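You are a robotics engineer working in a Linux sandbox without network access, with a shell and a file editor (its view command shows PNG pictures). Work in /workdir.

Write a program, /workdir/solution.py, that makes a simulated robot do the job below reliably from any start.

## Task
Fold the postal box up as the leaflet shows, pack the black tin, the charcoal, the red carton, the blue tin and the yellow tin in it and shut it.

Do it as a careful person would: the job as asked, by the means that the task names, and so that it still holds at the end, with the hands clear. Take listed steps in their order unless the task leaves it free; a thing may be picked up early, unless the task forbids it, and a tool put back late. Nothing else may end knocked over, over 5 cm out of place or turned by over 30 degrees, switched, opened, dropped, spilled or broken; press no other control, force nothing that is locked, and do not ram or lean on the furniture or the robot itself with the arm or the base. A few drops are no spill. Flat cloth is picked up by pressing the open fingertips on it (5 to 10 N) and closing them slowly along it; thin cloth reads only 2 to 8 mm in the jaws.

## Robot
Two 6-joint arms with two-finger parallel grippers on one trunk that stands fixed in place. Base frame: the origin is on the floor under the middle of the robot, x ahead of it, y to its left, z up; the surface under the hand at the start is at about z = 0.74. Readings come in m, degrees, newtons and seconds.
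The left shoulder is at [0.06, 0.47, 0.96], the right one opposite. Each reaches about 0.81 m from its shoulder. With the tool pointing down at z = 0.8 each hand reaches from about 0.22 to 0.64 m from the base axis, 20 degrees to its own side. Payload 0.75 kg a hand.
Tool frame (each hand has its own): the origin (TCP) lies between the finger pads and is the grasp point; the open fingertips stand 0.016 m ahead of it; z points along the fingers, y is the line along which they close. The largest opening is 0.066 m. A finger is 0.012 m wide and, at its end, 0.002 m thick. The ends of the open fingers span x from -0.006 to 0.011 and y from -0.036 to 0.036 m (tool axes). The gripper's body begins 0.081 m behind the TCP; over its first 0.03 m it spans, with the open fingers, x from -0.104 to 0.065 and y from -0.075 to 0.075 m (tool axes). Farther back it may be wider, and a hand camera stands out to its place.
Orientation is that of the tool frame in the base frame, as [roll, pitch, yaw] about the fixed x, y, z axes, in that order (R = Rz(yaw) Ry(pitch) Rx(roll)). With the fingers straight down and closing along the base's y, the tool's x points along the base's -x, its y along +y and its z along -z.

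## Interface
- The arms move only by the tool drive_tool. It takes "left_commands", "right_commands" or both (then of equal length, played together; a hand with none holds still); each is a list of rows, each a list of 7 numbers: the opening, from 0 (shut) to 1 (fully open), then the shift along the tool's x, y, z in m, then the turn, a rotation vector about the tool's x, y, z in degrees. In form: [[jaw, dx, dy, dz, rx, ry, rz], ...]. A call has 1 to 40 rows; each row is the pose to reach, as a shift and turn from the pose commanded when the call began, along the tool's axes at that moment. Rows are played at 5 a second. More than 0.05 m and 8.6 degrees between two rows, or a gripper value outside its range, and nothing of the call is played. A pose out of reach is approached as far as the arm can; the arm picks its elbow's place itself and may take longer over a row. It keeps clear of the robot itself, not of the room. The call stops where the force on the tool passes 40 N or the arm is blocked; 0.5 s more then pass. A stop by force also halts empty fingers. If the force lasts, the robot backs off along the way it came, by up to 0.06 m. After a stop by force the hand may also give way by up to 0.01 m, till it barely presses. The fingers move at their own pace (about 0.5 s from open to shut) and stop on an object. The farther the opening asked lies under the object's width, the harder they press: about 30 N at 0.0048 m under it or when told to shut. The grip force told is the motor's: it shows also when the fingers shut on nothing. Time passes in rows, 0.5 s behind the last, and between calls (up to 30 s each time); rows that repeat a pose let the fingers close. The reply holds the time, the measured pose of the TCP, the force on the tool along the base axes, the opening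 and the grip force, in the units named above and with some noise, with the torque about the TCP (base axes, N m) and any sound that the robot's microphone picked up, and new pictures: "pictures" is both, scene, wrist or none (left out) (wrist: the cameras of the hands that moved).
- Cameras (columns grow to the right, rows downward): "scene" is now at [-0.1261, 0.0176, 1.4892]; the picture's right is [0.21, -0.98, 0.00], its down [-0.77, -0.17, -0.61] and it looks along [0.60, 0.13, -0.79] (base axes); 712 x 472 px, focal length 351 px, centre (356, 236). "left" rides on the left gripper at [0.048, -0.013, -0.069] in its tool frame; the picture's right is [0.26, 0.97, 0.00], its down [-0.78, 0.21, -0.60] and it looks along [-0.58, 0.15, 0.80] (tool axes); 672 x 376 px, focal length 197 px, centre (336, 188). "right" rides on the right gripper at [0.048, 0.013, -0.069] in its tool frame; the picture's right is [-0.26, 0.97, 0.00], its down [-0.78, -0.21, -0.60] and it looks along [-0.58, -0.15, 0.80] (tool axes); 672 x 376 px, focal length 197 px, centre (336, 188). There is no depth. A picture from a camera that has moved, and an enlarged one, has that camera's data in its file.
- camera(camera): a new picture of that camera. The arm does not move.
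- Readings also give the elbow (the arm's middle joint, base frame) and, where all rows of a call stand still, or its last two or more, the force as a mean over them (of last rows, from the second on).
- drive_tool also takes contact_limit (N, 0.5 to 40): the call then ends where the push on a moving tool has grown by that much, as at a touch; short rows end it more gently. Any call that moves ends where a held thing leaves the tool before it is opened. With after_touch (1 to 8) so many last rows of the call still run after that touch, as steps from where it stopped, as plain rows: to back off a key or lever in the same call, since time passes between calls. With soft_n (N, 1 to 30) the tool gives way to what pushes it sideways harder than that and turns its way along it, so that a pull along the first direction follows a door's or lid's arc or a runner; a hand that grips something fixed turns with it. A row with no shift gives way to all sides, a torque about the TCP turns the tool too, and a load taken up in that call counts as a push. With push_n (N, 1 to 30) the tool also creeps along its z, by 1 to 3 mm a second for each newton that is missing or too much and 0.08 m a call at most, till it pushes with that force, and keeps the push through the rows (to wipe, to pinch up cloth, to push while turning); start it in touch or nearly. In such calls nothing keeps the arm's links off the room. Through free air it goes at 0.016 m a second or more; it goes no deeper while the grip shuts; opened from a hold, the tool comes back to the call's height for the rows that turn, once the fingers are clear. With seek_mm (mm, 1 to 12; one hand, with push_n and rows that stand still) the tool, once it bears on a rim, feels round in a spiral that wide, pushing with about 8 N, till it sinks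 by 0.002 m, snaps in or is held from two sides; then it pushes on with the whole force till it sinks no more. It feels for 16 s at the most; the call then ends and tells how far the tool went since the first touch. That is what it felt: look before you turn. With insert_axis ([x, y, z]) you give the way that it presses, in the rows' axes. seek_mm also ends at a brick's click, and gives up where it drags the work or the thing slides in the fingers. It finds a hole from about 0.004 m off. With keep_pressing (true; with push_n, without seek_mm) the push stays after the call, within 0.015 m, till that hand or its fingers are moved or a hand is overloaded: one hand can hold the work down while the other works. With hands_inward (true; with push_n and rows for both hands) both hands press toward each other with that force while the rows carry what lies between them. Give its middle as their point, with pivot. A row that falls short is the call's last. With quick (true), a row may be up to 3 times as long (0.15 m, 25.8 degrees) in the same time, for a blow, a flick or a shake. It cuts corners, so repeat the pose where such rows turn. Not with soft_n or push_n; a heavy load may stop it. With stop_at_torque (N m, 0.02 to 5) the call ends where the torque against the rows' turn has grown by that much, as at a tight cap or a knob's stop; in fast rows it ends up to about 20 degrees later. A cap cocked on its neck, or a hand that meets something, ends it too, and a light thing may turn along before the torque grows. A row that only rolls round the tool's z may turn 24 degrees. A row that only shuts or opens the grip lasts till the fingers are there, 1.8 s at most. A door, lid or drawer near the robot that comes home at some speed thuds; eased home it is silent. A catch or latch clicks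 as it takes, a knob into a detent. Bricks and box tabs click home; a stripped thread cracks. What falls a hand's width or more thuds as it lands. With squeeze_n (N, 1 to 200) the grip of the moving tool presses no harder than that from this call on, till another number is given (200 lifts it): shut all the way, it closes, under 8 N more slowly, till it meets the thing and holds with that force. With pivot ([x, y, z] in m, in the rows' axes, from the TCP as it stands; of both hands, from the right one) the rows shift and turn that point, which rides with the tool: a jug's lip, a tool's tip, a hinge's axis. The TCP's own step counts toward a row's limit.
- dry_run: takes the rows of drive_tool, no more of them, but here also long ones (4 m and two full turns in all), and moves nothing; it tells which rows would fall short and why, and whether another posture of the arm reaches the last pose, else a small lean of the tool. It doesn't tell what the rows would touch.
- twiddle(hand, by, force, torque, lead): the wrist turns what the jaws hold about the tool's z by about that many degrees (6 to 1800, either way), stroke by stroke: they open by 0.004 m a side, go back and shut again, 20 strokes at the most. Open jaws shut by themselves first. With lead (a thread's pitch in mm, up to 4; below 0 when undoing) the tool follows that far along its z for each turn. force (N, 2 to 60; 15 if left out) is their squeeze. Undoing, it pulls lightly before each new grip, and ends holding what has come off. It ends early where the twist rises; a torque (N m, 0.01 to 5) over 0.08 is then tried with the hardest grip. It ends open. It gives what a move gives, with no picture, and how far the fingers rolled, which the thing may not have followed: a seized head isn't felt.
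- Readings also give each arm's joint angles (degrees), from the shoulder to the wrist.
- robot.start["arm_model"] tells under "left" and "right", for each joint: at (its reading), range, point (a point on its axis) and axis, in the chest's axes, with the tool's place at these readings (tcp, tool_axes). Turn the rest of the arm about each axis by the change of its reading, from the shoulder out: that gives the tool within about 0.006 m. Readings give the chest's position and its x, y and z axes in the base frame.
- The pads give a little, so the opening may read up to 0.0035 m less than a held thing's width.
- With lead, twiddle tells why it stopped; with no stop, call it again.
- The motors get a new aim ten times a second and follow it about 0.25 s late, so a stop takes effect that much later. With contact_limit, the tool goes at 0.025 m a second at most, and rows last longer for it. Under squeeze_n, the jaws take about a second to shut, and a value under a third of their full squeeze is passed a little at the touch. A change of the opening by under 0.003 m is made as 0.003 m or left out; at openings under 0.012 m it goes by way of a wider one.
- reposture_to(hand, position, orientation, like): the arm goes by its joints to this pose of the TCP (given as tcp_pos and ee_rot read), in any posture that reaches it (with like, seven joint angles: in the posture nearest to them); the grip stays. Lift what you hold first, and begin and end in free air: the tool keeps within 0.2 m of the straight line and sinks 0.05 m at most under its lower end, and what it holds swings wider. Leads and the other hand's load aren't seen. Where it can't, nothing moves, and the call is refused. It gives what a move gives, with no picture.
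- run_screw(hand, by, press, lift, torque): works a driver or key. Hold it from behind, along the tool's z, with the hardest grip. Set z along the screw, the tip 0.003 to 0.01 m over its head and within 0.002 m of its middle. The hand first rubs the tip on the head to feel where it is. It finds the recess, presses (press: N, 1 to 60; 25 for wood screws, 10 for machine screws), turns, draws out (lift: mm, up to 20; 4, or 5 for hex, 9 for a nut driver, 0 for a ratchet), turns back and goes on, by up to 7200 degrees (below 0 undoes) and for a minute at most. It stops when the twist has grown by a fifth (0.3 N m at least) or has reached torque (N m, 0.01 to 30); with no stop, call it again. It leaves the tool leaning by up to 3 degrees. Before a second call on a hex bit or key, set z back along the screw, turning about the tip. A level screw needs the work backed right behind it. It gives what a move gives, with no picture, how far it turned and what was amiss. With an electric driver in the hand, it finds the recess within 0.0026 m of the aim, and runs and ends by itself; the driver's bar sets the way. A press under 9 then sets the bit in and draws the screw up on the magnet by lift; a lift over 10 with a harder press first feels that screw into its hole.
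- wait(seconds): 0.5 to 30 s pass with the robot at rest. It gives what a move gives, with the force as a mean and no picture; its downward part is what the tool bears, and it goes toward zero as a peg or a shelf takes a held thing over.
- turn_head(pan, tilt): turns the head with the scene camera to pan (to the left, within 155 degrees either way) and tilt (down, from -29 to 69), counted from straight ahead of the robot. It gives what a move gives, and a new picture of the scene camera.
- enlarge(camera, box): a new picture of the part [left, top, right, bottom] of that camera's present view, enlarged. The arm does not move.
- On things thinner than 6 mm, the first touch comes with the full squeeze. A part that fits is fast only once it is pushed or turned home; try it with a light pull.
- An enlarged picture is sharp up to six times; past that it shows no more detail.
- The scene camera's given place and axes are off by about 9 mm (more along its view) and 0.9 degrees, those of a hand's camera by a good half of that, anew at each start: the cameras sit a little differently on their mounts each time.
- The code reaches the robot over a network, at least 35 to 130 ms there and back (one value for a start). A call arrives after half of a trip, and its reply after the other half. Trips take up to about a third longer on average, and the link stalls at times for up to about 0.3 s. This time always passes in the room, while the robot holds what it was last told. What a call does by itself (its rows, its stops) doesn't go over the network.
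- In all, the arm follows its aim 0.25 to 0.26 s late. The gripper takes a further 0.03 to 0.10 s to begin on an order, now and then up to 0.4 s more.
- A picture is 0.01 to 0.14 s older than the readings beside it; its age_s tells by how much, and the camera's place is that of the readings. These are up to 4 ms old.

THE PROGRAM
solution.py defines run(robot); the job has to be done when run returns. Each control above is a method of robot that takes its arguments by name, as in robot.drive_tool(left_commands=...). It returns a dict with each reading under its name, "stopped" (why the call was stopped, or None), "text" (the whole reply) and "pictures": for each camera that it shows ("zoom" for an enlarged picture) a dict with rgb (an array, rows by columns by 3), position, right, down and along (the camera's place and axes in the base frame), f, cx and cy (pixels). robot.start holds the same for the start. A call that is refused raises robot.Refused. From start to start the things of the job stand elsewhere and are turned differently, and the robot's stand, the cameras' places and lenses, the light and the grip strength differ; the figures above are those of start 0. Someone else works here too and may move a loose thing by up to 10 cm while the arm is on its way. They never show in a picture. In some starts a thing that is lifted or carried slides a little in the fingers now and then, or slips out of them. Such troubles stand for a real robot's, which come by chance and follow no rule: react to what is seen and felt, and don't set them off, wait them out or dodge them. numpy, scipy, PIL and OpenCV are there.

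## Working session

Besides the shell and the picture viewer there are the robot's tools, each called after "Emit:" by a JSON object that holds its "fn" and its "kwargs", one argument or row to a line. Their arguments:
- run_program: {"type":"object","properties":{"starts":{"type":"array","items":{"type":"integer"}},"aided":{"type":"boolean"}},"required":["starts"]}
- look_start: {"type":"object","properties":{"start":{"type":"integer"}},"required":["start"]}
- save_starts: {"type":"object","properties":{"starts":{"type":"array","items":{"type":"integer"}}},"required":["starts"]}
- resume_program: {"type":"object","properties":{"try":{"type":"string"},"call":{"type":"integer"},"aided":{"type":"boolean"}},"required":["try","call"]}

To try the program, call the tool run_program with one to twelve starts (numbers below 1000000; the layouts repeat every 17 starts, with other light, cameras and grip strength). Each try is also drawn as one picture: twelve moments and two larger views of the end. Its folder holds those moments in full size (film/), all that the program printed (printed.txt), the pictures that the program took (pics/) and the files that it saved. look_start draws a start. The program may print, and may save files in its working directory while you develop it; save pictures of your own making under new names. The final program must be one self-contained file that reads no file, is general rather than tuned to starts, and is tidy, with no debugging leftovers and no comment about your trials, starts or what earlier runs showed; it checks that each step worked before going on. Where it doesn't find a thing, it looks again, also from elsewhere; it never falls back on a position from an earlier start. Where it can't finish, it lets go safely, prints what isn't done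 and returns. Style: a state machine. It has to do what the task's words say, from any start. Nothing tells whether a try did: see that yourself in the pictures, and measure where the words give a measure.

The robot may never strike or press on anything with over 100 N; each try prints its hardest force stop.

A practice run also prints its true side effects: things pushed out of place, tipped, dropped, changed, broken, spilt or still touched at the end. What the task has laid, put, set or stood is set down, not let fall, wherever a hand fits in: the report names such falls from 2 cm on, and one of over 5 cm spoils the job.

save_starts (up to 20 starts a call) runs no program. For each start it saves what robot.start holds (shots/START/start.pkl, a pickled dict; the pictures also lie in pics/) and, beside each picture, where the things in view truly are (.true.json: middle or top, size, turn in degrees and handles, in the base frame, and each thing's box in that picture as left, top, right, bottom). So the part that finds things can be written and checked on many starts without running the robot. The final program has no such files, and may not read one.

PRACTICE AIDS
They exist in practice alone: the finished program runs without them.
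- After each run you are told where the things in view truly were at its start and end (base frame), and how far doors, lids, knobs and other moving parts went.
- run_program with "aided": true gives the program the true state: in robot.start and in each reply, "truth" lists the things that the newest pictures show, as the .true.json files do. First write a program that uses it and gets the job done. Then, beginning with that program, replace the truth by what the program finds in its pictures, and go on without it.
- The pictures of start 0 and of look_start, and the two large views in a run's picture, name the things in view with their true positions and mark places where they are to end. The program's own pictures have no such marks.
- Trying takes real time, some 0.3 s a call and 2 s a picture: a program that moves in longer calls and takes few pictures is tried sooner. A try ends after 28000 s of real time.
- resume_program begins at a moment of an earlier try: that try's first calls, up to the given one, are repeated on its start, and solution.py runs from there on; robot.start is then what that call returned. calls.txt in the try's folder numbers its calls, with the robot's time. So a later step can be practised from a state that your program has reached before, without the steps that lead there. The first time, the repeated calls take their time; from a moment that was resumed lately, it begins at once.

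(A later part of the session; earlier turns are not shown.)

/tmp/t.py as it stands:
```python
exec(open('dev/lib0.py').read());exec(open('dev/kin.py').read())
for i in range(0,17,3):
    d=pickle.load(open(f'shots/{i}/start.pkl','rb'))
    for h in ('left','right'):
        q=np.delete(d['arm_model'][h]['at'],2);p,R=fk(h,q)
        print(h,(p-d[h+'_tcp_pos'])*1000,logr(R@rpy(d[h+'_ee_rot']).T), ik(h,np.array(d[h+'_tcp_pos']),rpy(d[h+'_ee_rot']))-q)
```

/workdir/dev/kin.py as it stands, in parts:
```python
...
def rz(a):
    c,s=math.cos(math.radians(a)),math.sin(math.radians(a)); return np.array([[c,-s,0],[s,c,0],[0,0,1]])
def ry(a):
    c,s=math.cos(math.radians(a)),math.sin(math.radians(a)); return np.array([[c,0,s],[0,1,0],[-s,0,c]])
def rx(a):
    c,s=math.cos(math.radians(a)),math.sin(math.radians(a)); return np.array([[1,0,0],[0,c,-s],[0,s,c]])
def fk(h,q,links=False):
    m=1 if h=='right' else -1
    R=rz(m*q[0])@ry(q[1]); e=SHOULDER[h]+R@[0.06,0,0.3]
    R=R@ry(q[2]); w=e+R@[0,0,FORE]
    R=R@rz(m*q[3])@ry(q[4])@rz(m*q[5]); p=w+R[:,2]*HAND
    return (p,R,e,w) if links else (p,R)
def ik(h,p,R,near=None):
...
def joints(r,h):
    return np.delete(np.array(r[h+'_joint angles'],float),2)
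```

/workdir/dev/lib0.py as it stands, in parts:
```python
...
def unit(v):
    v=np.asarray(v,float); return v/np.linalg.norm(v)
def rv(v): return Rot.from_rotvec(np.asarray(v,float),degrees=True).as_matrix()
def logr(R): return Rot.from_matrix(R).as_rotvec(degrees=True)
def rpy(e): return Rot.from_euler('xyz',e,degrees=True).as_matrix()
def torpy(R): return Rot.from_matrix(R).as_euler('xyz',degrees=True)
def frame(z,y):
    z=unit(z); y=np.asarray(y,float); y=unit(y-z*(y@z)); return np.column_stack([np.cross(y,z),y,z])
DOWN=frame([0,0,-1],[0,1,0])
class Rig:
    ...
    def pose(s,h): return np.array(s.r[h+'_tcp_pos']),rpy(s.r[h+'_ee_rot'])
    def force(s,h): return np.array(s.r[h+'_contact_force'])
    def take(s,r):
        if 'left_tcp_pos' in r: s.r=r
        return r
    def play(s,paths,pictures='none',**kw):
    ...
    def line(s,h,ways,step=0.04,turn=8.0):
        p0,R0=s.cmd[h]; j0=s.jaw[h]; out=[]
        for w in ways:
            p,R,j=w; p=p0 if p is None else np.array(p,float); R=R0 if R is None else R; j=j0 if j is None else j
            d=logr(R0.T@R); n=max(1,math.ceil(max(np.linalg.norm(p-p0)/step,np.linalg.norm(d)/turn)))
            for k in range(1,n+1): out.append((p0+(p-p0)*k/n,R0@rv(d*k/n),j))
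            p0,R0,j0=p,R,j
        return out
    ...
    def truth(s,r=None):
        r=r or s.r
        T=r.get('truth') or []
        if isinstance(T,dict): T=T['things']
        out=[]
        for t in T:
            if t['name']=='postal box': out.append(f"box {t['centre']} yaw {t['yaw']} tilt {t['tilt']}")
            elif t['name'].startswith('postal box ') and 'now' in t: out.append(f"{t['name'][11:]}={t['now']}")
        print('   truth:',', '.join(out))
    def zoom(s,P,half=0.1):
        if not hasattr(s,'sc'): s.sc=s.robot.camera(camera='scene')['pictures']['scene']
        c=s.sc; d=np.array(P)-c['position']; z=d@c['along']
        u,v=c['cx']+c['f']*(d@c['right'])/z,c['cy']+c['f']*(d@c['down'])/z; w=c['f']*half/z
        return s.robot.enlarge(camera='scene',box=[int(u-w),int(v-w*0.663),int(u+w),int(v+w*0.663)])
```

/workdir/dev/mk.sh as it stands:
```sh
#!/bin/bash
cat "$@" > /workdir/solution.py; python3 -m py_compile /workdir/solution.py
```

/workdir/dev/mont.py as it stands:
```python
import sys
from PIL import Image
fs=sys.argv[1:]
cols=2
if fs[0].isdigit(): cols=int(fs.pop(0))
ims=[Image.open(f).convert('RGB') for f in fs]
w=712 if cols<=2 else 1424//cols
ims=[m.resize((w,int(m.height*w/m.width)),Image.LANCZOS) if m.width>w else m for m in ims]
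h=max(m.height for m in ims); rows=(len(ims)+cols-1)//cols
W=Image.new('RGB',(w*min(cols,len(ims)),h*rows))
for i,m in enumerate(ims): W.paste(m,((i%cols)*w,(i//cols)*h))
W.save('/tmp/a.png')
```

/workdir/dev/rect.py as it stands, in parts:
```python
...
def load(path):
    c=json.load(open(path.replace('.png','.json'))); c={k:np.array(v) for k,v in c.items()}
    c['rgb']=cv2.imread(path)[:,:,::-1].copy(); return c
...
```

Emit:
{"fn": "run_program", "kwargs": {
  "starts": [2]
}}

```text
start 2: the program ran to its end; ended at 86 s after 57 calls; force stops 0; side effects: none; picture: runs/004_start2/film.png
truly, at the start (base frame, m): postal box middle [0.443, -0.089, 0.741], turned -180.0 degrees; black tin middle [0.576, 0.196, 0.758], turned -84.0 degrees; postal box inside top [0.443, -0.091, 0.743], turned -180.0 degrees; charcoal middle [0.501, 0.197, 0.758], turned -91.0 degrees; red carton middle [0.436, 0.198, 0.757], turned -98.0 degrees; blue tin middle [0.371, 0.235, 0.758], turned -91.0 degrees; yellow tin middle [0.34, 0.165, 0.758], turned -91.0 degrees; picture ledge middle [0.505, 0.322, 0.748], turned 0.0 degrees; order board middle [0.456, 0.198, 0.744], turned -91.0 degrees; top rail middle [0.35, 0.4, 0.746], turned -90.0 degrees; easel upright middle [0.506, 0.413, 0.749], turned -90.0 degrees; easel foot middle [0.5, 0.47, 0.766], turned -90.0 degrees; postal box right side middle [0.323, -0.09, 0.741], turned to 0.0 degrees (shut 90.0, open 0.0); postal box right front ear middle [0.322, 0.017, 0.741], turned to -0.0 degrees (shut 90.0, open 0.0); postal box inner wall middle [0.442, 0.071, 0.741], turned to 0.0 degrees (shut 90.0, open 0.0); postal box right back ear middle [0.324, -0.195, 0.741], turned to 0.0 degrees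 (shut 90.0, open 0.0)
truly, at the end (base frame, m): postal box middle [0.443, -0.089, 0.741], turned -180.0 degrees; black tin middle [0.576, 0.196, 0.758], turned -84.0 degrees; postal box inside top [0.443, -0.091, 0.743], turned -180.0 degrees; charcoal middle [0.501, 0.197, 0.758], turned -91.0 degrees; red carton middle [0.436, 0.198, 0.757], turned -98.0 degrees; blue tin middle [0.371, 0.235, 0.758], turned -91.0 degrees; yellow tin middle [0.34, 0.165, 0.758], turned -91.0 degrees; postal box right lid wing middle [0.335, -0.299, 0.741], turned to 0.0 degrees (shut 90.0, open 0.0); postal box front wall middle [0.442, 0.017, 0.741], turned to -0.0 degrees (shut 90.0, open 0.0); postal box right front ear middle [0.322, 0.017, 0.741], turned to -0.0 degrees (shut 90.0, open 0.0); postal box wall top middle [0.442, 0.044, 0.741], turned to -0.0 degrees (shut 90.0, open 0.0); postal box inner wall middle [0.442, 0.071, 0.741], turned to 0.0 degrees (shut 90.0, open 0.0); postal box right side middle [0.323, -0.09, 0.741], turned to 0.0 degrees (shut 90.0, open 0.0); postal box right back ear middle [0.324, -0.195, 0.741], turned to 0.0 degrees (shut 90.0, open 0.0); postal box lid middle [0.445, -0.295, 0.741], turned to 0.0 degrees (shut 90.0, open 0.0); postal box lid flap middle [0.446, -0.391, 0.741], turned to 0.0 degrees (shut 90.0, open 0.0)
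truly, parts that move: postal box right side turns from 90 (shut) to 0 (open) degrees: 0 at the start, 0 to 0 on the way, 0 at the end; postal box right front ear turns from 90 (shut) to 0 (open) degrees: -0 at the start, -0 to -0 on the way, -0 at the end; postal box inner wall turns from 90 (shut) to 0 (open) degrees: 0 at the start, 0 to 0 on the way, 0 at the end; postal box right back ear turns from 90 (shut) to 0 (open) degrees: 0 at the start, 0 to 0 on the way, 0 at the end; postal box back wall turns from 90 (shut) to 0 (open) degrees: -0 at the start, -0 to -0 on the way, -0 at the end; postal box lid turns from 90 (shut) to 0 (open) degrees: 0 at the start, 0 to 0 on the way, 0 at the end; postal box right lid wing turns from 90 (shut) to 0 (open) degrees: 0 at the start, 0 to 0 on the way, 0 at the end; postal box left back ear turns from 90 (shut) to 0 (open) degrees: 0 at the start, 0 to 0 on the way, 0 at the end
```

```bash
cd /workdir; sed -i 's/^UP,FORE,HAND=.*/UP,FORE,HAND=math.hypot(0.0595,0.3),0.3,0.1998/; s/^BEND=.*/BEND=math.degrees(math.atan2(0.0595,0.3))/; s/R@\[0.06,0,0.3\]/R@[0.0595,0,0.3]/' dev/kin.py; python3 /tmp/t.py | head -4; cat > /tmp/t2.py <<'EOF'
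exec(open('dev/lib0.py').read());exec(open('dev/kin.py').read())
np.set_printoptions(precision=2)
L=pickle.load(open('runs/004_start2/log.pkl','rb'))
for h in ('right','left'):
    prev=None
    for c,r in L[:19]+L[36:44]:
        qm=ik(h,np.array(r[h+'_tcp_pos']),rpy(r[h+'_ee_rot']),joints(r,h)); qc=ik(h,*c[h],qm)
        if qc is None: print('x');continue
        if prev is not None: print(h[0],'dq',qc-prev,'err',qm-qc)
        prev=qc
EOF
python3 /tmp/t2.py
```

```text
left [-0.2914  0.3136  0.0891] [ 0.0422  0.0759 -0.0035] [ 0.0189  0.0227 -0.0147  0.0014 -0.0949  0.0219]
right [ 0.0443 -0.0804  0.1176] [-0.012   0.0498  0.0147] [ 0.0241 -0.0184  0.0511 -0.0322 -0.0723  0.0421]
left [-0.0546  0.0027  0.21  ] [-0.0258  0.0314 -0.0613] [ 0.0128  0.0121  0.0226 -0.0398 -0.0339  0.0782]
right [ 0.1121 -0.1506 -0.2198] [ 0.0248  0.0338 -0.0105] [ 0.0432  0.0041 -0.0482 -0.0417  0.0426  0.037 ]
r dq [0. 0. 0. 0. 0. 0.] err [-0.15 -0.76  0.18  0.59  0.37 -0.21]
r dq [-1.09 -0.97  1.27 -5.94 -2.13 -0.32] err [ 0.01  0.2  -0.59  0.96  0.39 -0.54]
r dq [ 3.79 -0.38  1.91 -2.12  0.32  9.07] err [-0.33  0.61 -0.14  0.69  0.08 -0.54]
r dq [-5.53 -1.18 -0.65 -2.57  5.77 -1.88] err [ 0.    1.46  0.59  0.83 -0.56 -0.14]
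r dq [ 0.65  1.75  1.79  8.7  -5.4  -0.8 ] err [-0.23 -0.29 -0.52  0.47  0.56 -0.47]
r dq [0. 0. 0. 0. 0. 0.] err [-0.26 -0.23 -0.44  0.64  0.42 -0.51]
r dq [ 0.76 -4.88 -0.29 -0.81  7.72 -8.33] err [-0.36  1.57  0.06  0.86 -0.32 -0.38]
r dq [ 3.72  2.5  -0.45 -8.35 -1.94 10.19] err [-0.42 -0.79  0.16  0.94  0.35 -0.91]
r dq [-0.38 -2.16  1.89  1.68 -3.58 -9.64] err [-0.01  1.28 -0.07  0.56 -0.18 -0.31]
r dq [-4.35  3.42 -3.56  6.73  3.34  1.83] err [ 0.07 -0.87  0.58  0.42 -0.24 -0.61]
r dq [0. 0. 0. 0. 0. 0.] err [ 0.06 -0.83  0.49  0.42 -0.19 -0.62]
r dq [ 5.34 -2.34 -0.99 -7.83 -4.75  5.31] err [-0.28  1.42  0.58  0.73  0.3  -0.46]
r dq [-2.46  3.58  3.76  3.5   2.28 -6.33] err [ 0.24 -1.01 -0.16  0.23 -0.31  0.37]
r dq [ 2.31 -0.39  0.52  4.73  1.78  8.8 ] err [-0.4  -0.43 -0.18  0.32 -0.29 -0.91]
r dq [ -2.79   0.06  -3.97   0.11  -0.85 -12.3 ] err [ 0.08 -0.55  0.61  0.4   0.2  -0.05]
r dq [0. 0. 0. 0. 0. 0.] err [ 0.04 -0.6   0.65  0.47 -0.06 -0.13]
r dq [-1.91 -2.35 -0.51  0.87 -1.63 13.21] err [ 0.14  1.55  0.5   0.45  0.31 -0.56]
r dq [ -2.66   9.99  -2.64 -26.97 -15.3    0.95] err [ 0.07 -0.78 -0.33  1.1  -0.02 -0.67]
r dq [ -7.76 -13.21  15.97  39.02  33.5  -24.97] err [-0.28  1.27 -0.17  0.38  0.28 -0.67]
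r dq [0. 0. 0. 0. 0. 0.] err [-0.28  1.22 -0.12  0.38  0.27 -0.67]
r dq [-3.2   3.91 -4.23  0.98  4.05 -5.17] err [ 0.24 -1.16  1.07  0.25 -0.59 -0.23]
r dq [ 3.72 -4.37  4.4  -1.2   4.91  5.77] err [-0.3   1.12 -0.04  0.76 -0.4  -0.78]
r dq [-3.78  1.82 -2.28 -4.62 -9.62  4.82] err [ 0.   -0.73  0.28  0.79  0.82 -0.69]
r dq [ -0.04   0.74  -1.26   2.24   1.53 -13.85] err [-0.04 -0.77  0.41  0.48  0.11 -0.12]
r dq [0. 0. 0. 0. 0. 0.] err [-0.05 -0.73  0.3   0.48  0.18 -0.11]
r dq [ 3.7  -0.07 -0.9  -3.93  8.36 13.78] err [-0.21 -0.61  0.43  0.61 -0.27 -0.72]
l dq [0. 0. 0. 0. 0. 0.] err [-0.13 -0.3  -0.37 -0.08 -0.04 -0.12]
l dq [-3.74 -0.88  1.6   3.03 -3.22  7.08] err [ 0.37  0.51 -0.38 -0.43  0.33 -0.09]
l dq [ 1.88 -0.88 -1.01  5.96  1.53 -1.01] err [-0.15  1.41  0.14 -0.41  0.08  0.02]
l dq [ 0.46  0.87  1.73 -3.21 -1.23 -2.63] err [-0.05  0.57 -0.53 -0.03  0.39  0.3 ]
l dq [-2.41 -1.07  0.13  4.22  4.39 -4.5 ] err [ 0.3   1.26 -0.36 -0.27 -0.19  0.2 ]
l dq [0. 0. 0. 0. 0. 0.] err [ 0.29  1.21 -0.32 -0.27 -0.17  0.19]
l dq [ 0.14  3.35 -0.41  1.23 -8.71  0.17] err [ 0.03 -0.96  0.16 -0.34  0.51  0.02]
l dq [ 3.67  1.47 -1.15 -8.62  7.41 -4.33] err [-0.44 -0.52  0.13  0.02  0.09 -0.02]
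l dq [-0.81 -4.24 -2.12 -2.88 -6.07  3.35] err [ 0.09  1.45  0.68  0.11  0.32 -0.31]
l dq [ 1.06  2.72  3.32  4.03  3.37 -3.6 ] err [-0.14 -1.14  0.11 -0.45 -0.59  0.27]
l dq [0. 0. 0. 0. 0. 0.] err [-0.06 -1.04  0.15 -0.49 -0.59  0.27]
l dq [-1.02 -3.02 -3.47  0.95  1.46  4.15] err [ 0.29  1.34  0.88 -0.49 -0.51 -0.15]
l dq [-3.53  0.45 -0.74 -1.28 -4.22  1.93] err [ 0.13  0.87  0.53 -0.14  0.38  0.06]
l dq [ 3.48  1.78 -1.66  2.09 -1.2  -7.1 ] err [-0.22 -0.69  0.47 -0.41  0.57  0.3 ]
l dq [ 1.65 -0.59  1.75  4.3  -1.06  9.62] err [-0.28 -0.07 -0.57 -0.22  0.36 -0.33]
l dq [0. 0. 0. 0. 0. 0.] err [-0.26 -0.01 -0.6  -0.23  0.47 -0.3 ]
l dq [-2.04  1.75  1.81 -6.46  3.25  3.32] err [-0.02 -0.53 -0.18 -0.15 -0.23 -0.1 ]
l dq [ -1.85  12.56 -20.22  40.16  -7.17 -33.11] err [ 0.06 -0.54  0.46 -0.5  -0.03  0.4 ]
l dq [  6.6   -5.5   16.05  21.4  -18.04  -9.98] err [ 0.14  2.06 -0.49 -0.81  0.19  0.31]
l dq [0. 0. 0. 0. 0. 0.] err [ 0.17  1.93 -0.46 -0.77  0.14  0.28]
l dq [-0.13  1.45 -0.94  1.21  0.23 -8.07] err [ 0.2   0.43  0.49 -0.5  -0.1   0.43]
l dq [-0.08 -0.26  0.5   0.11 -1.41 10.22] err [ 0.12  0.69 -0.03 -0.61  0.26 -0.08]
l dq [ 3.19  2.34 -0.65  3.76  5.17  4.86] err [-0.08 -0.83  0.61 -0.47 -0.88 -0.17]
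l dq [ -1.29  -1.16   0.21   0.5   -4.88 -10.87] err [ 0.12  0.42  0.31 -0.43 -0.12  0.  ]
l dq [0. 0. 0. 0. 0. 0.] err [ 0.09  0.41  0.28 -0.66 -0.22  0.05]
l dq [ 1.02 -2.16  2.62 -9.24 -1.01  3.86] err [-0.27  1.76 -0.45 -0.45  0.31  0.21]
```

```bash
cd /workdir
cat > dev/rig1.py <<'EOF'
import re
PLAY=np.array([0.2,1.1,0.5,0.25,0.35,0.3]); SAG=np.array([0,0.3,0.15,0,0,0])
class Rig2(Rig):
    def q(s,h): 
        q=ik(h,*s.pose(h),joints(s.r,h)); return joints(s.r,h) if q is None else q
    def home(s,h,p,R):
        q=ik(h,np.array(p,float),R)
        s.take(s.robot.reposture_to(hand=h,position=list(map(float,p)),orientation=list(map(float,torpy(R))),like=list(map(float,np.insert(q,2,0)))))
        s.cmd[h]=(np.array(p,float),R); s.goal=getattr(s,'goal',{}); s.goal[h]=s.cmd[h]
    def lead(s,h,path):
        qm=s.q(h); qc=ik(h,*s.cmd[h],qm); qc=qm if qc is None else qc; out=[]
        for p,R,j in path:
            qd=ik(h,p,R,qm)
            if qd is None: raise RuntimeError(f'unreachable {h} {p}')
            d=qd-qm; w=np.clip(np.abs(d)/0.12,0,1)
            keep=np.clip(qc,qd-SAG-PLAY,qd-SAG+PLAY)
            qc=w*(qd-SAG+PLAY*np.sign(d))+(1-w)*keep; qm=np.where(w>=1,qd,qm)
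            out.append((*fk(h,qc),j))
        return out
    def split(s,paths):
        n=max(len(v) for v in paths.values()); out={h:[] for h in paths}; last={h:s.cmd[h] for h in paths}
        for k in range(n):
            nx={h:v[min(k,len(v)-1)] for h,v in paths.items()}
            m=max(max(np.linalg.norm(nx[h][0]-last[h][0])/0.049,np.linalg.norm(logr(last[h][1].T@nx[h][1]))/8.4) for h in paths); m=max(1,math.ceil(m))
            for h in paths:
                p0,R0=last[h][:2]; d=logr(R0.T@nx[h][1])
                out[h]+=[(p0+(nx[h][0]-p0)*i/m,R0@rv(d*i/m),nx[h][2]) for i in range(1,m+1)]; last[h]=nx[h]
        return out
    def ways(s,h,ways,step,turn):
        c=s.cmd[h]; s.cmd[h]=s.goal[h]; out=s.line(h,ways,step,turn); s.cmd[h]=c; return out
    def run(s,paths,**kw):
        rows=s.split({h:s.lead(h,v) for h,v in paths.items()}); before=dict(s.cmd)
        r=s.play(rows,**kw)
        for h,v in paths.items(): s.goal[h]=v[-1][:2]
        if r['stopped']:
            m=re.search(r'row (\d+)',r['stopped'])
            for h,v in rows.items():
                s.goal[h]=s.pose(h)
                if m and len(v)<=40:
                    k=int(m.group(1))-1; b=v[k]; a=v[k-1] if k else before[h]; d=b[0]-a[0]
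                    t=(s.pose(h)[0]-a[0])@d/(d@d) if d@d>1e-10 else 0
                    s.cmd[h]=(a[0]+t*d,b[1])
        return r
    def mv(s,h,p=None,R=None,jaw=None,step=0.03,turn=6.5,**kw):
        return s.run({h:s.ways(h,[(p,R,jaw)],step,turn)},**kw)
    def via(s,h,ways,step=0.03,turn=6.5,**kw):
        return s.run({h:s.ways(h,ways,step,turn)},**kw)
    def show(s,h,tag=''):
        p,R=s.pose(h); c,Rc=s.goal[h]
        print(f"{tag} t={s.r['clock']} {h[0]} p={p} err={np.round((p-c)*1000,1)} rot={np.round(logr(R@Rc.T),1)} F={s.force(h)} w={s.r[h+'_width']}")
def tcp(tip,R,y=0.0): return np.array(tip,float)-R@[0.0025,y,0.016]
EOF
cat > dev/e3.py <<'EOF'
def run(robot):
    g=Rig2(robot)
    r=g.take(robot.turn_head(pan=-8,tilt=55)); g.sc=r['pictures']['scene']
    g.home('left',[0.40,0.2,0.95],DOWN); g.home('right',[0.33,-0.25,0.95],DOWN)
    RL=rx(-40)@DOWN
    RR=ry(-25)@rz(90)@DOWN
    g.run({'left':g.ways('left',[(tcp([0.47,-0.04,0.78],RL),RL,0)],0.03,6.5),'right':g.ways('right',[(tcp([0.278,-0.12,0.78],RR),RR,0)],0.03,6.5)})
    g.show('left');g.show('right')
    g.mv('left',tcp([0.47,-0.04,0.75],RL),step=0.01); g.show('left')
    g.mv('left',tcp([0.47,-0.04,0.733],RL),step=0.005); g.show('left')
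    g.mv('right',tcp([0.278,-0.12,0.75],RR),step=0.01); g.show('right')
    g.mv('right',tcp([0.278,-0.12,0.737],RR),step=0.005); g.show('right')
    g.truth(g.zoom([0.31,-0.1,0.76],0.15))
    for x in (0.288,0.296,0.302,0.308,0.314):
        g.mv('right',tcp([x,-0.12,0.738],RR),step=0.003); g.show('right',x)
        g.truth(g.zoom([0.31,-0.1,0.76],0.15))
    for x,z in ((0.314,0.744),(0.314,0.75),(0.316,0.76),(0.325,0.77),(0.34,0.775)):
        g.mv('right',tcp([x,-0.12,z],RR),step=0.003); g.show('right',x)
        g.truth(g.zoom([0.31,-0.1,0.76],0.15))
EOF
dev/mk.sh dev/lib0.py dev/kin.py dev/rig1.py dev/e3.py
```

```text
(no output)
```

Emit:
{"fn": "run_program", "kwargs": {
  "starts": [2],
  "aided": true
}}

```text
start 2: the program ran to its end; ended at 27 s after 29 calls; force stops 0; side effects: post box is still touched; picture: runs/005_start2/film.png
truly, at the start (base frame, m): postal box middle [0.443, -0.089, 0.741], turned -180.0 degrees; black tin middle [0.576, 0.196, 0.758], turned -84.0 degrees; postal box inside top [0.443, -0.091, 0.743], turned -180.0 degrees; charcoal middle [0.501, 0.197, 0.758], turned -91.0 degrees; red carton middle [0.436, 0.198, 0.757], turned -98.0 degrees; blue tin middle [0.371, 0.235, 0.758], turned -91.0 degrees; yellow tin middle [0.34, 0.165, 0.758], turned -91.0 degrees; picture ledge middle [0.505, 0.322, 0.748], turned 0.0 degrees; order board middle [0.456, 0.198, 0.744], turned -91.0 degrees; top rail middle [0.35, 0.4, 0.746], turned -90.0 degrees; easel upright middle [0.506, 0.413, 0.749], turned -90.0 degrees; easel foot middle [0.5, 0.47, 0.766], turned -90.0 degrees; postal box right side middle [0.323, -0.09, 0.741], turned to 0.0 degrees (shut 90.0, open 0.0); postal box right front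 ear middle [0.322, 0.017, 0.741], turned to -0.0 degrees (shut 90.0, open 0.0); postal box inner wall middle [0.442, 0.071, 0.741], turned to 0.0 degrees (shut 90.0, open 0.0); postal box right back ear middle [0.324, -0.195, 0.741], turned to 0.0 degrees (shut 90.0, open 0.0)
truly, at the end (base frame, m): postal box middle [0.45, -0.097, 0.741], turned -180.0 degrees; black tin middle [0.576, 0.196, 0.758], turned -84.0 degrees; postal box inside top [0.45, -0.099, 0.743], turned -180.0 degrees; charcoal middle [0.501, 0.197, 0.758], turned -91.0 degrees; red carton middle [0.436, 0.198, 0.757], turned -98.0 degrees; blue tin middle [0.371, 0.235, 0.758], turned -91.0 degrees; yellow tin middle [0.34, 0.165, 0.758], turned -91.0 degrees; postal box front wall middle [0.45, 0.009, 0.742], turned to 0.0 degrees (shut 90.0, open 0.0); postal box wall top middle [0.45, 0.036, 0.742], turned to -0.0 degrees (shut 90.0, open 0.0); postal box inner wall middle [0.45, 0.063, 0.742], turned to -0.0 degrees (shut 90.0, open 0.0); postal box left front ear middle [0.57, 0.011, 0.742], turned to 0.0 degrees (shut 90.0, open 0.0); postal box right side middle [0.329, -0.097, 0.742], turned to 0.1 degrees (shut 90.0, open 0.0); postal box right back ear middle [0.33, -0.202, 0.742], turned to 0.0 degrees (shut 90.0, open 0.0); postal box left side middle [0.571, -0.097, 0.742], turned to 0.0 degrees (shut 90.0, open 0.0); postal box back wall middle [0.45, -0.203, 0.741], turned to 0.0 degrees (shut 90.0, open 0.0); postal box right front ear middle [0.329, 0.01, 0.742], turned to 0.0 degrees (shut 90.0, open 0.0)
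truly, parts that move: postal box right side turns from 90 (shut) to 0 (open) degrees: 0 at the start, 0 to 0.2 on the way, 0.1 at the end; postal box right front ear turns from 90 (shut) to 0 (open) degrees: -0 at the start, -0 to -0 on the way, 0 at the end; postal box inner wall turns from 90 (shut) to 0 (open) degrees: 0 at the start, 0 to 0 on the way, -0 at the end; postal box right back ear turns from 90 (shut) to 0 (open) degrees: 0 at the start, 0 to 0 on the way, 0 at the end; postal box wall top turns from 90 (shut) to 0 (open) degrees: -0 at the start, -0 to -0 on the way, -0 at the end; postal box front wall turns from 90 (shut) to 0 (open) degrees: -0 at the start, -0 to -0 on the way, 0 at the end; postal box right lid wing turns from 90 (shut) to 0 (open) degrees: 0 at the start, 0 to 0 on the way, 0 at the end; postal box lid turns from 90 (shut) to 0 (open) degrees: 0 at the start, 0 to 0 on the way, 0 at the end
4  2.2 -5.7] F=[-4.4 -7.2  3. ] w=0.0
   truth: box [0.45, -0.097, 0.741] yaw -180.0 tilt 0, front wall=0.0, wall top=-0.0, right side=0.2, right back ear=0.0, inner wall=-0.0, left front ear=0.0, left side=0.0, right front ear=0.0, back wall=0.0
0.308 t=17.6 r p=[ 0.301  -0.1397  0.7944] err=[ -0.2 -22.2  41.9] rot=[-0.5  2.3 -5.8] F=[-3.1 -6.9  2.7] w=0.0
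   truth: box [0.45, -0.097, 0.741] yaw -180.0 tilt 0, front wall=0.0, wall top=-0.0, right side=0.1, right back ear=0.0, inner wall=-0.0, left front ear=0.0, left side=0.0, right front ear=0.0, back wall=0.0
0.314 t=18.9 r p=[ 0.3069 -0.1408  0.7944] err=[ -0.3 -23.3  41.9] rot=[-0.5  2.3 -5.8] F=[-4.9 -6.6  3.7] w=0.0
   truth: box [0.45, -0.097, 0.741] yaw -180.0 tilt 0, front wall=0.0, right side=0.1, wall top=-0.0, right back ear=0.0, inner wall=-0.0, left front ear=0.0, left side=0.0, right front ear=0.0, back wall=0.0
0.314 t=20.2 r p=[ 0.3071 -0.1411  0.7984] err=[ -0.1 -23.6  39.9] rot=[-1.4  2.3 -5.9] F=[ 1.  -1.1 -7.3] w=0.0
   truth: box [0.45, -0.097, 0.741] yaw -180.0 tilt 0, front wall=0.0, wall top=-0.0, right side=0.1, right back ear=0.0, inner wall=-0.0, left front ear=0.0, left side=0.0, right front ear=0.0, back wall=0.0
0.314 t=21.6 r p=[ 0.3085 -0.1385  0.8068] err=[  1.3 -21.   42.3] rot=[-1.   2.1 -5.8] F=[ 2.2  2.8 -6.1] w=0.0
   truth: box [0.45, -0.097, 0.741] yaw -180.0 tilt 0, front wall=0.0, wall top=-0.0, right side=0.1, right back ear=0.0, inner wall=-0.0, left front ear=0.0, left side=0.0, right front ear=0.0, back wall=0.0
0.316 t=23.1 r p=[ 0.3117 -0.139   0.816 ] err=[  2.5 -21.5  41.5] rot=[-1.1  2.1 -5.9] F=[-0.6  0.1 -7.6] w=0.0
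   truth: box [0.45, -0.097, 0.741] yaw -180.0 tilt 0, front wall=0.0, wall top=-0.0, right side=0.1, right back ear=0.0, inner wall=-0.0, left front ear=0.0, left side=0.0, right front ear=0.0, back wall=0.0
0.325 t=24.8 r p=[ 0.3217 -0.1402  0.8264] err=[  3.5 -22.7  41.9] rot=[-1.   2.1 -5.8] F=[-0.2 -0.3 -6. ] w=0.0
   truth: box [0.45, -0.097, 0.741] yaw -180.0 tilt 0, front wall=0.0, wall top=-0.0, right side=0.1, inner wall=-0.0, left front ear=0.0, right back ear=0.0, left side=0.0, right front ear=0.0, back wall=0.0
0.34 t=26.7 r p=[ 0.3342 -0.1429  0.8303] err=[  1.  -25.4  40.8] rot=[-0.7  2.1 -6.1] F=[-5.2 -7.1  1. ] w=0.0
   truth: box [0.45, -0.097, 0.741] yaw -180.0 tilt 0, front wall=0.0, wall top=-0.0, inner wall=-0.0, left front ear=0.0, right side=0.1, right back ear=0.0, left side=0.0, back wall=0.0, right front ear=0.0
```

```bash
cd /workdir; head -12 runs/005_start2/printed.txt | cut -c1-260; ls runs/005_start2/pics | grep png | tr '\n' ' '; python3 dev/mont.py runs/005_start2/film/04* runs/005_start2/pics/009_zoom.png
```

```text
 t=7.8 l p=[ 0.4682 -0.0259  0.7776] err=[ -4.3   3.8 -14.7] rot=[ 1.2  0.9 -0.1] F=[-10.5   9.6   4.8] w=0.0
 t=7.8 r p=[ 0.2737 -0.1303  0.7993] err=[  2.5 -12.8   4.8] rot=[ 0.4  1.8 -6.1] F=[0.9 1.  3.6] w=0.0
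 t=9.2 l p=[ 0.4699 -0.0275  0.7541] err=[-2.6  2.2 -8.2] rot=[ 0.5  0.6 -0. ] F=[-11.8  10.8   8.9] w=0.0
 t=10.6 l p=[ 0.4753 -0.0324  0.7533] err=[ 2.8 -2.7  8. ] rot=[-1.  -0.   0.2] F=[-11.2  10.8  16.5] w=0.0
 t=11.4 r p=[ 0.2728 -0.1307  0.7973] err=[  1.6 -13.2  32.8] rot=[ 0.1  1.8 -5.8] F=[ 0.7 -0.2  3.8] w=0.0
 t=12.2 r p=[ 0.2727 -0.1308  0.7971] err=[  1.5 -13.3  45.6] rot=[ 0.1  1.8 -5.8] F=[0.3 0.1 4.1] w=0.0
   truth: box [0.449, -0.096, 0.741] yaw -180.0 tilt 0, front wall=0.0, wall top=-0.0, right side=0.2, inner wall=-0.0, right back ear=0.0, left front ear=0.0, left side=0.0, right front ear=0.0, back wall=0.0
0.288 t=13.7 r p=[ 0.2817 -0.1368  0.7959] err=[  0.5 -19.3  43.4] rot=[-0.6  2.  -5.7] F=[-2.8 -6.7  2.5] w=0.0
   truth: box [0.45, -0.097, 0.741] yaw -180.0 tilt 0, front wall=0.0, wall top=-0.0, right side=0.2, right back ear=0.0, inner wall=-0.0, left front ear=0.0, left side=0.0, right front ear=0.0, back wall=0.0
0.296 t=15.0 r p=[ 0.2899 -0.1382  0.7953] err=[  0.7 -20.7  42.8] rot=[-0.4  2.2 -5.8] F=[-3.5 -6.4  3.1] w=0.0
   truth: box [0.45, -0.097, 0.741] yaw -180.0 tilt 0, front wall=0.0, wall top=-0.0, right side=0.2, right back ear=0.0, inner wall=-0.0, left front ear=0.0, left side=0.0, right front ear=0.0, back wall=0.0
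0.302 t=16.3 r p=[ 0.2961 -0.1385  0.7958] err=[  0.9 -21.   43.3] rot=[-0.4  2.2 -5.7] F=[-4.4 -7.2  3. ] w=0.0
000_left.png 000_right.png 000_scene.png 001_scene.png 010_zoom.png 013_zoom.png 015_zoom.png 017_zoom.png 019_zoom.png 022_zoom.png 024_zoom.png 026_zoom.png 028_zoom.png 031_zoom.png 033_zoom.png Traceback (most recent call last):
  File "/workdir/dev/mont.py", line 6, in <module>
    ims=[Image.open(f).convert('RGB') for f in fs]
         ~~~~~~~~~~^^^
    fp = builtins.open(filename, "rb")
FileNotFoundError: [Errno 2] No such file or directory: 'runs/005_start2/pics/009_zoom.png'
```

View /tmp/a.png

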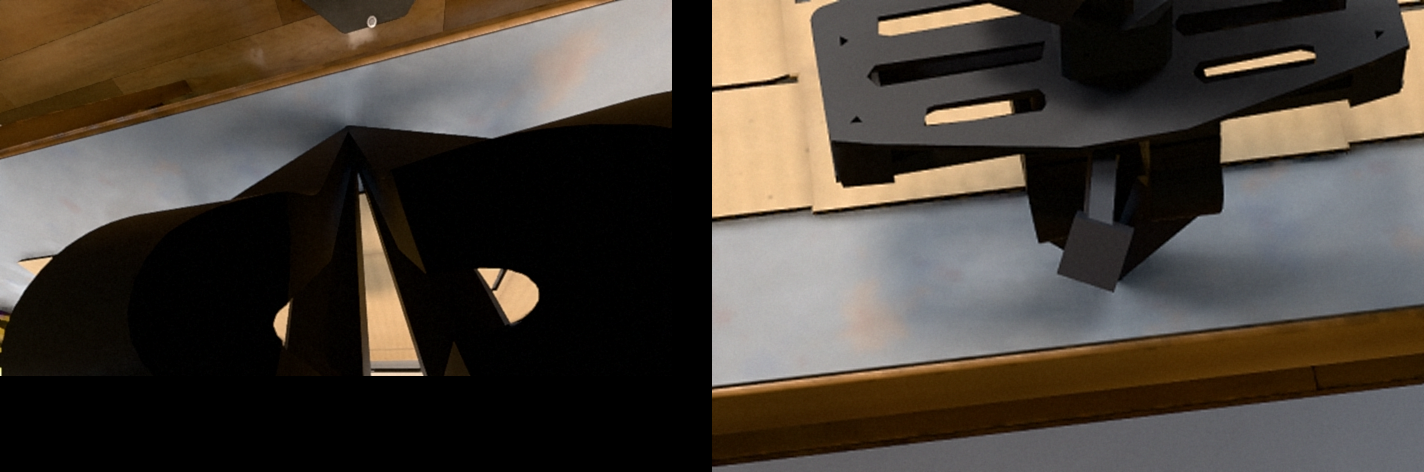

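```bash
cd /workdir; python3 dev/mont.py runs/005_start2/film/04* runs/005_start2/pics/010_zoom.png; cat runs/005_start2/calls.txt | head -12
```

```text
1 1.3 s turn_head
2 2.4 s reposture_to
3 4.2 s reposture_to
4 7.8 s drive_tool
5 9.2 s drive_tool
6 10.6 s drive_tool
7 11.4 s drive_tool
8 12.2 s drive_tool
9 12.3 s enlarge
10 13.7 s drive_tool
11 13.8 s enlarge
12 15.0 s drive_tool
```

View /tmp/a.png

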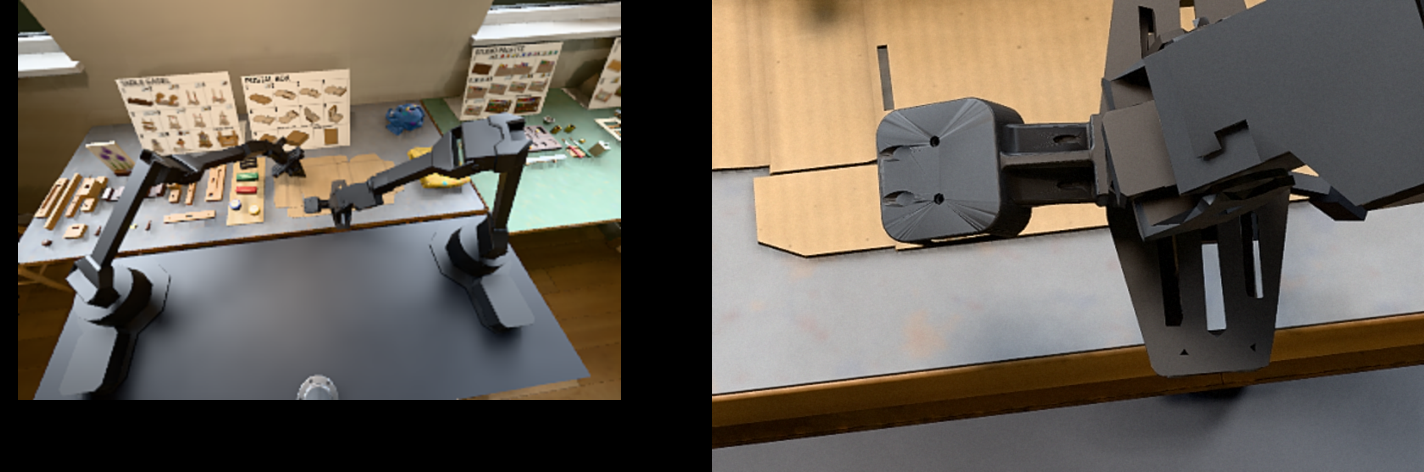

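```bash
cd /workdir; cat > dev/e4.py <<'EOF'
def run(robot):
    g=Rig2(robot)
    r=g.take(robot.turn_head(pan=-8,tilt=55)); g.sc=c=r['pictures']['scene']
    g.home('left',[0.40,0.2,0.95],DOWN); g.home('right',[0.33,-0.25,0.95],DOWN)
    P=np.array([0.33,-0.1,0.92]); v=unit(P-c['position']); z=unit(np.cross(v,[1,0,0.]))*1; z=z*np.sign(z[1])
    for y,j in ((np.cross(z,v),1),(v,1)):
        R=frame(z,y)
        if R[2,0]>0.3: R=R@rz(180)
        g.home('right',P,R); g.mv('right',P,R,j); g.show('right'); g.zoom(P-R[:,2]*0.06,0.14)
    g.home('right',[0.33,-0.25,0.95],DOWN)
    RL=rx(-40)@DOWN
    RR=rz(-90)@DOWN
    g.run({'left':g.ways('left',[(tcp([0.47,-0.04,0.78],RL),RL,0)],0.03,6.5),'right':g.ways('right',[(tcp([0.278,-0.12,0.78],RR),RR,0)],0.03,6.5)})
    g.show('left');g.show('right')
    g.mv('left',tcp([0.47,-0.04,0.75],RL),step=0.01); g.show('left')
    g.mv('left',tcp([0.47,-0.04,0.733],RL),step=0.005); g.show('left')
    g.mv('right',tcp([0.278,-0.12,0.75],RR),step=0.01); g.show('right')
    g.mv('right',tcp([0.278,-0.12,0.737],RR),step=0.005); g.show('right')
    g.truth(g.zoom([0.31,-0.1,0.76],0.15))
    for x in (0.292,0.302,0.308,0.314):
        g.mv('right',tcp([x,-0.12,0.738],RR),step=0.003); g.show('right',x)
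        g.truth(g.zoom([0.31,-0.1,0.76],0.15))
    for x,z in ((0.314,0.744),(0.314,0.75),(0.316,0.76),(0.325,0.77),(0.34,0.775)):
        g.mv('right',tcp([x,-0.12,z],RR),step=0.003); g.show('right',x)
        g.truth(g.zoom([0.31,-0.1,0.76],0.15))
EOF
python3 - <<'EOF'
s=open('dev/lib0.py').read()
s=s.replace("""and 'now' in t: out.append(f"{t['name'][11:]}={t['now']}")""","""and 'now' in t and abs(t['now'])>0.5: out.append(f"{t['name'][11:]}={t['now']}")""")
open('dev/lib0.py','w').write(s)
EOF
dev/mk.sh dev/lib0.py dev/kin.py dev/rig1.py dev/e4.py
```

```text
(no output)
```

Emit:
{"fn": "run_program", "kwargs": {
  "starts": [2],
  "aided": true
}}

```text
start 2: the program ran to its end; ended at 40 s after 34 calls; force stops 1, the hardest at 40 N; side effects: post box is still touched; picture: runs/006_start2/film.png
truly, at the start (base frame, m): postal box middle [0.443, -0.089, 0.741], turned -180.0 degrees; black tin middle [0.576, 0.196, 0.758], turned -84.0 degrees; postal box inside top [0.443, -0.091, 0.743], turned -180.0 degrees; charcoal middle [0.501, 0.197, 0.758], turned -91.0 degrees; red carton middle [0.436, 0.198, 0.757], turned -98.0 degrees; blue tin middle [0.371, 0.235, 0.758], turned -91.0 degrees; yellow tin middle [0.34, 0.165, 0.758], turned -91.0 degrees; picture ledge middle [0.505, 0.322, 0.748], turned 0.0 degrees; order board middle [0.456, 0.198, 0.744], turned -91.0 degrees; top rail middle [0.35, 0.4, 0.746], turned -90.0 degrees; easel upright middle [0.506, 0.413, 0.749], turned -90.0 degrees; easel foot middle [0.5, 0.47, 0.766], turned -90.0 degrees; postal box right side middle [0.323, -0.09, 0.741], turned to 0.0 degrees (shut 90.0, open 0.0); postal box right front ear middle [0.322, 0.017, 0.741], turned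 to -0.0 degrees (shut 90.0, open 0.0); postal box inner wall middle [0.442, 0.071, 0.741], turned to 0.0 degrees (shut 90.0, open 0.0); postal box right back ear middle [0.324, -0.195, 0.741], turned to 0.0 degrees (shut 90.0, open 0.0)
truly, at the end (base frame, m): postal box middle [0.45, -0.097, 0.741], turned -180.0 degrees; black tin middle [0.576, 0.196, 0.758], turned -84.0 degrees; postal box inside top [0.45, -0.098, 0.743], turned -180.0 degrees; charcoal middle [0.501, 0.197, 0.758], turned -91.0 degrees; red carton middle [0.436, 0.198, 0.757], turned -98.0 degrees; blue tin middle [0.371, 0.235, 0.758], turned -91.0 degrees; yellow tin middle [0.34, 0.165, 0.758], turned -91.0 degrees; postal box front wall middle [0.449, 0.009, 0.742], turned to 0.0 degrees (shut 90.0, open 0.0); postal box right side middle [0.329, -0.097, 0.741], turned to -0.0 degrees (shut 90.0, open 0.0); postal box wall top middle [0.449, 0.036, 0.742], turned to -0.0 degrees (shut 90.0, open 0.0); postal box right back ear middle [0.33, -0.202, 0.742], turned to 0.2 degrees (shut 90.0, open 0.0); postal box inner wall middle [0.449, 0.063, 0.742], turned to -0.0 degrees (shut 90.0, open 0.0); postal box left front ear middle [0.57, 0.011, 0.742], turned to 0.0 degrees (shut 90.0, open 0.0); postal box left side middle [0.571, -0.096, 0.742], turned to 0.0 degrees (shut 90.0, open 0.0); postal box back wall middle [0.45, -0.202, 0.741], turned to -0.0 degrees (shut 90.0, open 0.0); postal box right front ear middle [0.329, 0.01, 0.742], turned to 0.0 degrees (shut 90.0, open 0.0)
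truly, parts that move: postal box right side turns from 90 (shut) to 0 (open) degrees: 0 at the start, 0 to 0.1 on the way, -0 at the end; postal box right front ear turns from 90 (shut) to 0 (open) degrees: -0 at the start, -0 to -0 on the way, 0 at the end; postal box inner wall turns from 90 (shut) to 0 (open) degrees: 0 at the start, 0 to 0 on the way, -0 at the end; postal box right back ear turns from 90 (shut) to 0 (open) degrees: 0 at the start, 0 to 0.2 on the way, 0.2 at the end; postal box wall top turns from 90 (shut) to 0 (open) degrees: -0 at the start, -0 to -0 on the way, -0 at the end; postal box front wall turns from 90 (shut) to 0 (open) degrees: -0 at the start, -0 to -0 on the way, 0 at the end; postal box right lid wing turns from 90 (shut) to 0 (open) degrees: 0 at the start, 0 to 0 on the way, 0 at the end; postal box lid turns from 90 (shut) to 0 (open) degrees: 0 at the start, 0 to 0 on the way, 0 at the end
 err=[ 0.2 -1.  -2.5] rot=[-0.5  0.4 -0.2] F=[ 4.2  3.  -3.6] w=0.066
 t=13.2 r p=[ 0.3293 -0.1006  0.9181] err=[-0.7 -0.6 -1.9] rot=[-0.3  0.2 -0. ] F=[-2.4 -2.1 -3.5] w=0.066
 t=19.7 l p=[ 0.4656 -0.0245  0.7778] err=[ -6.9   5.2 -14.5] rot=[ 1.   0.8 -0.3] F=[-10.1   9.7   3.6] w=0.0
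 t=19.7 r p=[ 0.2777 -0.1254  0.79  ] err=[-0.3 -2.9 -6. ] rot=[-0.7  0.1  0.4] F=[-4.8 -7.8  3.4] w=0.0
 t=21.1 l p=[ 0.4695 -0.0275  0.7539] err=[-3.   2.2 -8.4] rot=[ 0.5  0.8 -0.1] F=[-12.4  11.3   9.5] w=0.0
 t=22.5 l p=[ 0.4746 -0.033   0.7533] err=[ 2.1 -3.3  8. ] rot=[-1.1 -0.3  0.1] F=[-11.3  12.4  17.3] w=0.0
 t=23.9 r p=[ 0.2768 -0.1266  0.7596] err=[-1.2 -4.1 -6.4] rot=[-0.9  0.7 -0.2] F=[0.7 2.6 2.9] w=0.0
 t=25.1 r p=[ 0.2777 -0.1243  0.7551] err=[-0.3 -1.8  2.1] rot=[-0.5  0.2  0.1] F=[ -9.1 -14.8  21.2] w=0.0
   truth: box [0.449, -0.096, 0.741] yaw -180.0 tilt 0
   STOP stopped in row 5 (right hand): the force on the tool passed its limit at 40 N (the readings are from after the stop); the commanded pose is now the measured one
0.292 t=27.2 r p=[ 0.2769 -0.1242  0.7556] err=[0. 0. 0.] rot=[0. 0. 0.] F=[-0.3  0.2  0.6] w=0.0
   truth: box [0.45, -0.097, 0.741] yaw -180.0 tilt 0
0.302 t=29.7 r p=[ 0.3032 -0.124   0.7593] err=[ 1.2 -1.5  5.3] rot=[-1.1  1.3  1.5] F=[-5.9 -7.6  3.5] w=0.0
   truth: box [0.45, -0.097, 0.741] yaw -180.0 tilt 0
0.308 t=31.0 r p=[ 0.3094 -0.1242  0.7595] err=[ 1.4 -1.7  5.5] rot=[-1.1  1.1  0.9] F=[-5.9 -8.2  1.8] w=0.0
   truth: box [0.45, -0.097, 0.741] yaw -180.0 tilt 0
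0.314 t=32.3 r p=[ 0.3164 -0.1231  0.7587] err=[ 2.4 -0.6  4.7] rot=[-1.1  1.1  0.9] F=[-7.2 -7.2  1.7] w=0.0
   truth: box [0.45, -0.097, 0.742] yaw -180.0 tilt 0
0.314 t=33.6 r p=[ 0.3147 -0.1235  0.7629] err=[ 0.7 -1.   2.9] rot=[-1.5  1.3  1. ] F=[ 5.4  6.8 -5.4] w=0.0
   truth: box [0.45, -0.097, 0.742] yaw -180.0 tilt 0
0.314 t=34.9 r p=[ 0.3141 -0.1246  0.7689] err=[ 0.1 -2.1  2.9] rot=[-1.6  1.3  1. ] F=[ 4.1  6.  -5.6] w=0.0
   truth: box [0.45, -0.097, 0.742] yaw -180.0 tilt 0
0.316 t=36.4 r p=[ 0.3189 -0.1232  0.7798] err=[ 2.9 -0.7  3.8] rot=[-1.3  1.3  1.1] F=[-0.9 -0.2 -5.8] w=0.0
   truth: box [0.45, -0.097, 0.742] yaw -180.0 tilt 0
0.325 t=38.1 r p=[ 0.3285 -0.1222  0.7902] err=[3.5 0.3 4.2] rot=[-1.2  1.3  1.1] F=[-1.7 -1.1 -5.3] w=0.0
   truth: box [0.45, -0.097, 0.742] yaw -180.0 tilt 0
0.34 t=40.0 r p=[ 0.3416 -0.1222  0.796 ] err=[1.6 0.3 5. ] rot=[-1.1  1.2  1.1] F=[-7.  -7.6  1.6] w=0.0
   truth: box [0.45, -0.097, 0.741] yaw -180.0 tilt 0
```

```bash
cd /workdir; ls runs/006_start2/pics | grep png | tr '\n' ' '; python3 dev/mont.py $(ls runs/006_start2/pics/*zoom.png | head -4)
```

```text
000_left.png 000_right.png 000_scene.png 001_scene.png 007_zoom.png 011_zoom.png 020_zoom.png 022_zoom.png 024_zoom.png 027_zoom.png 029_zoom.png 031_zoom.png 033_zoom.png 036_zoom.png 038_zoom.png 040_zoom.png 
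```

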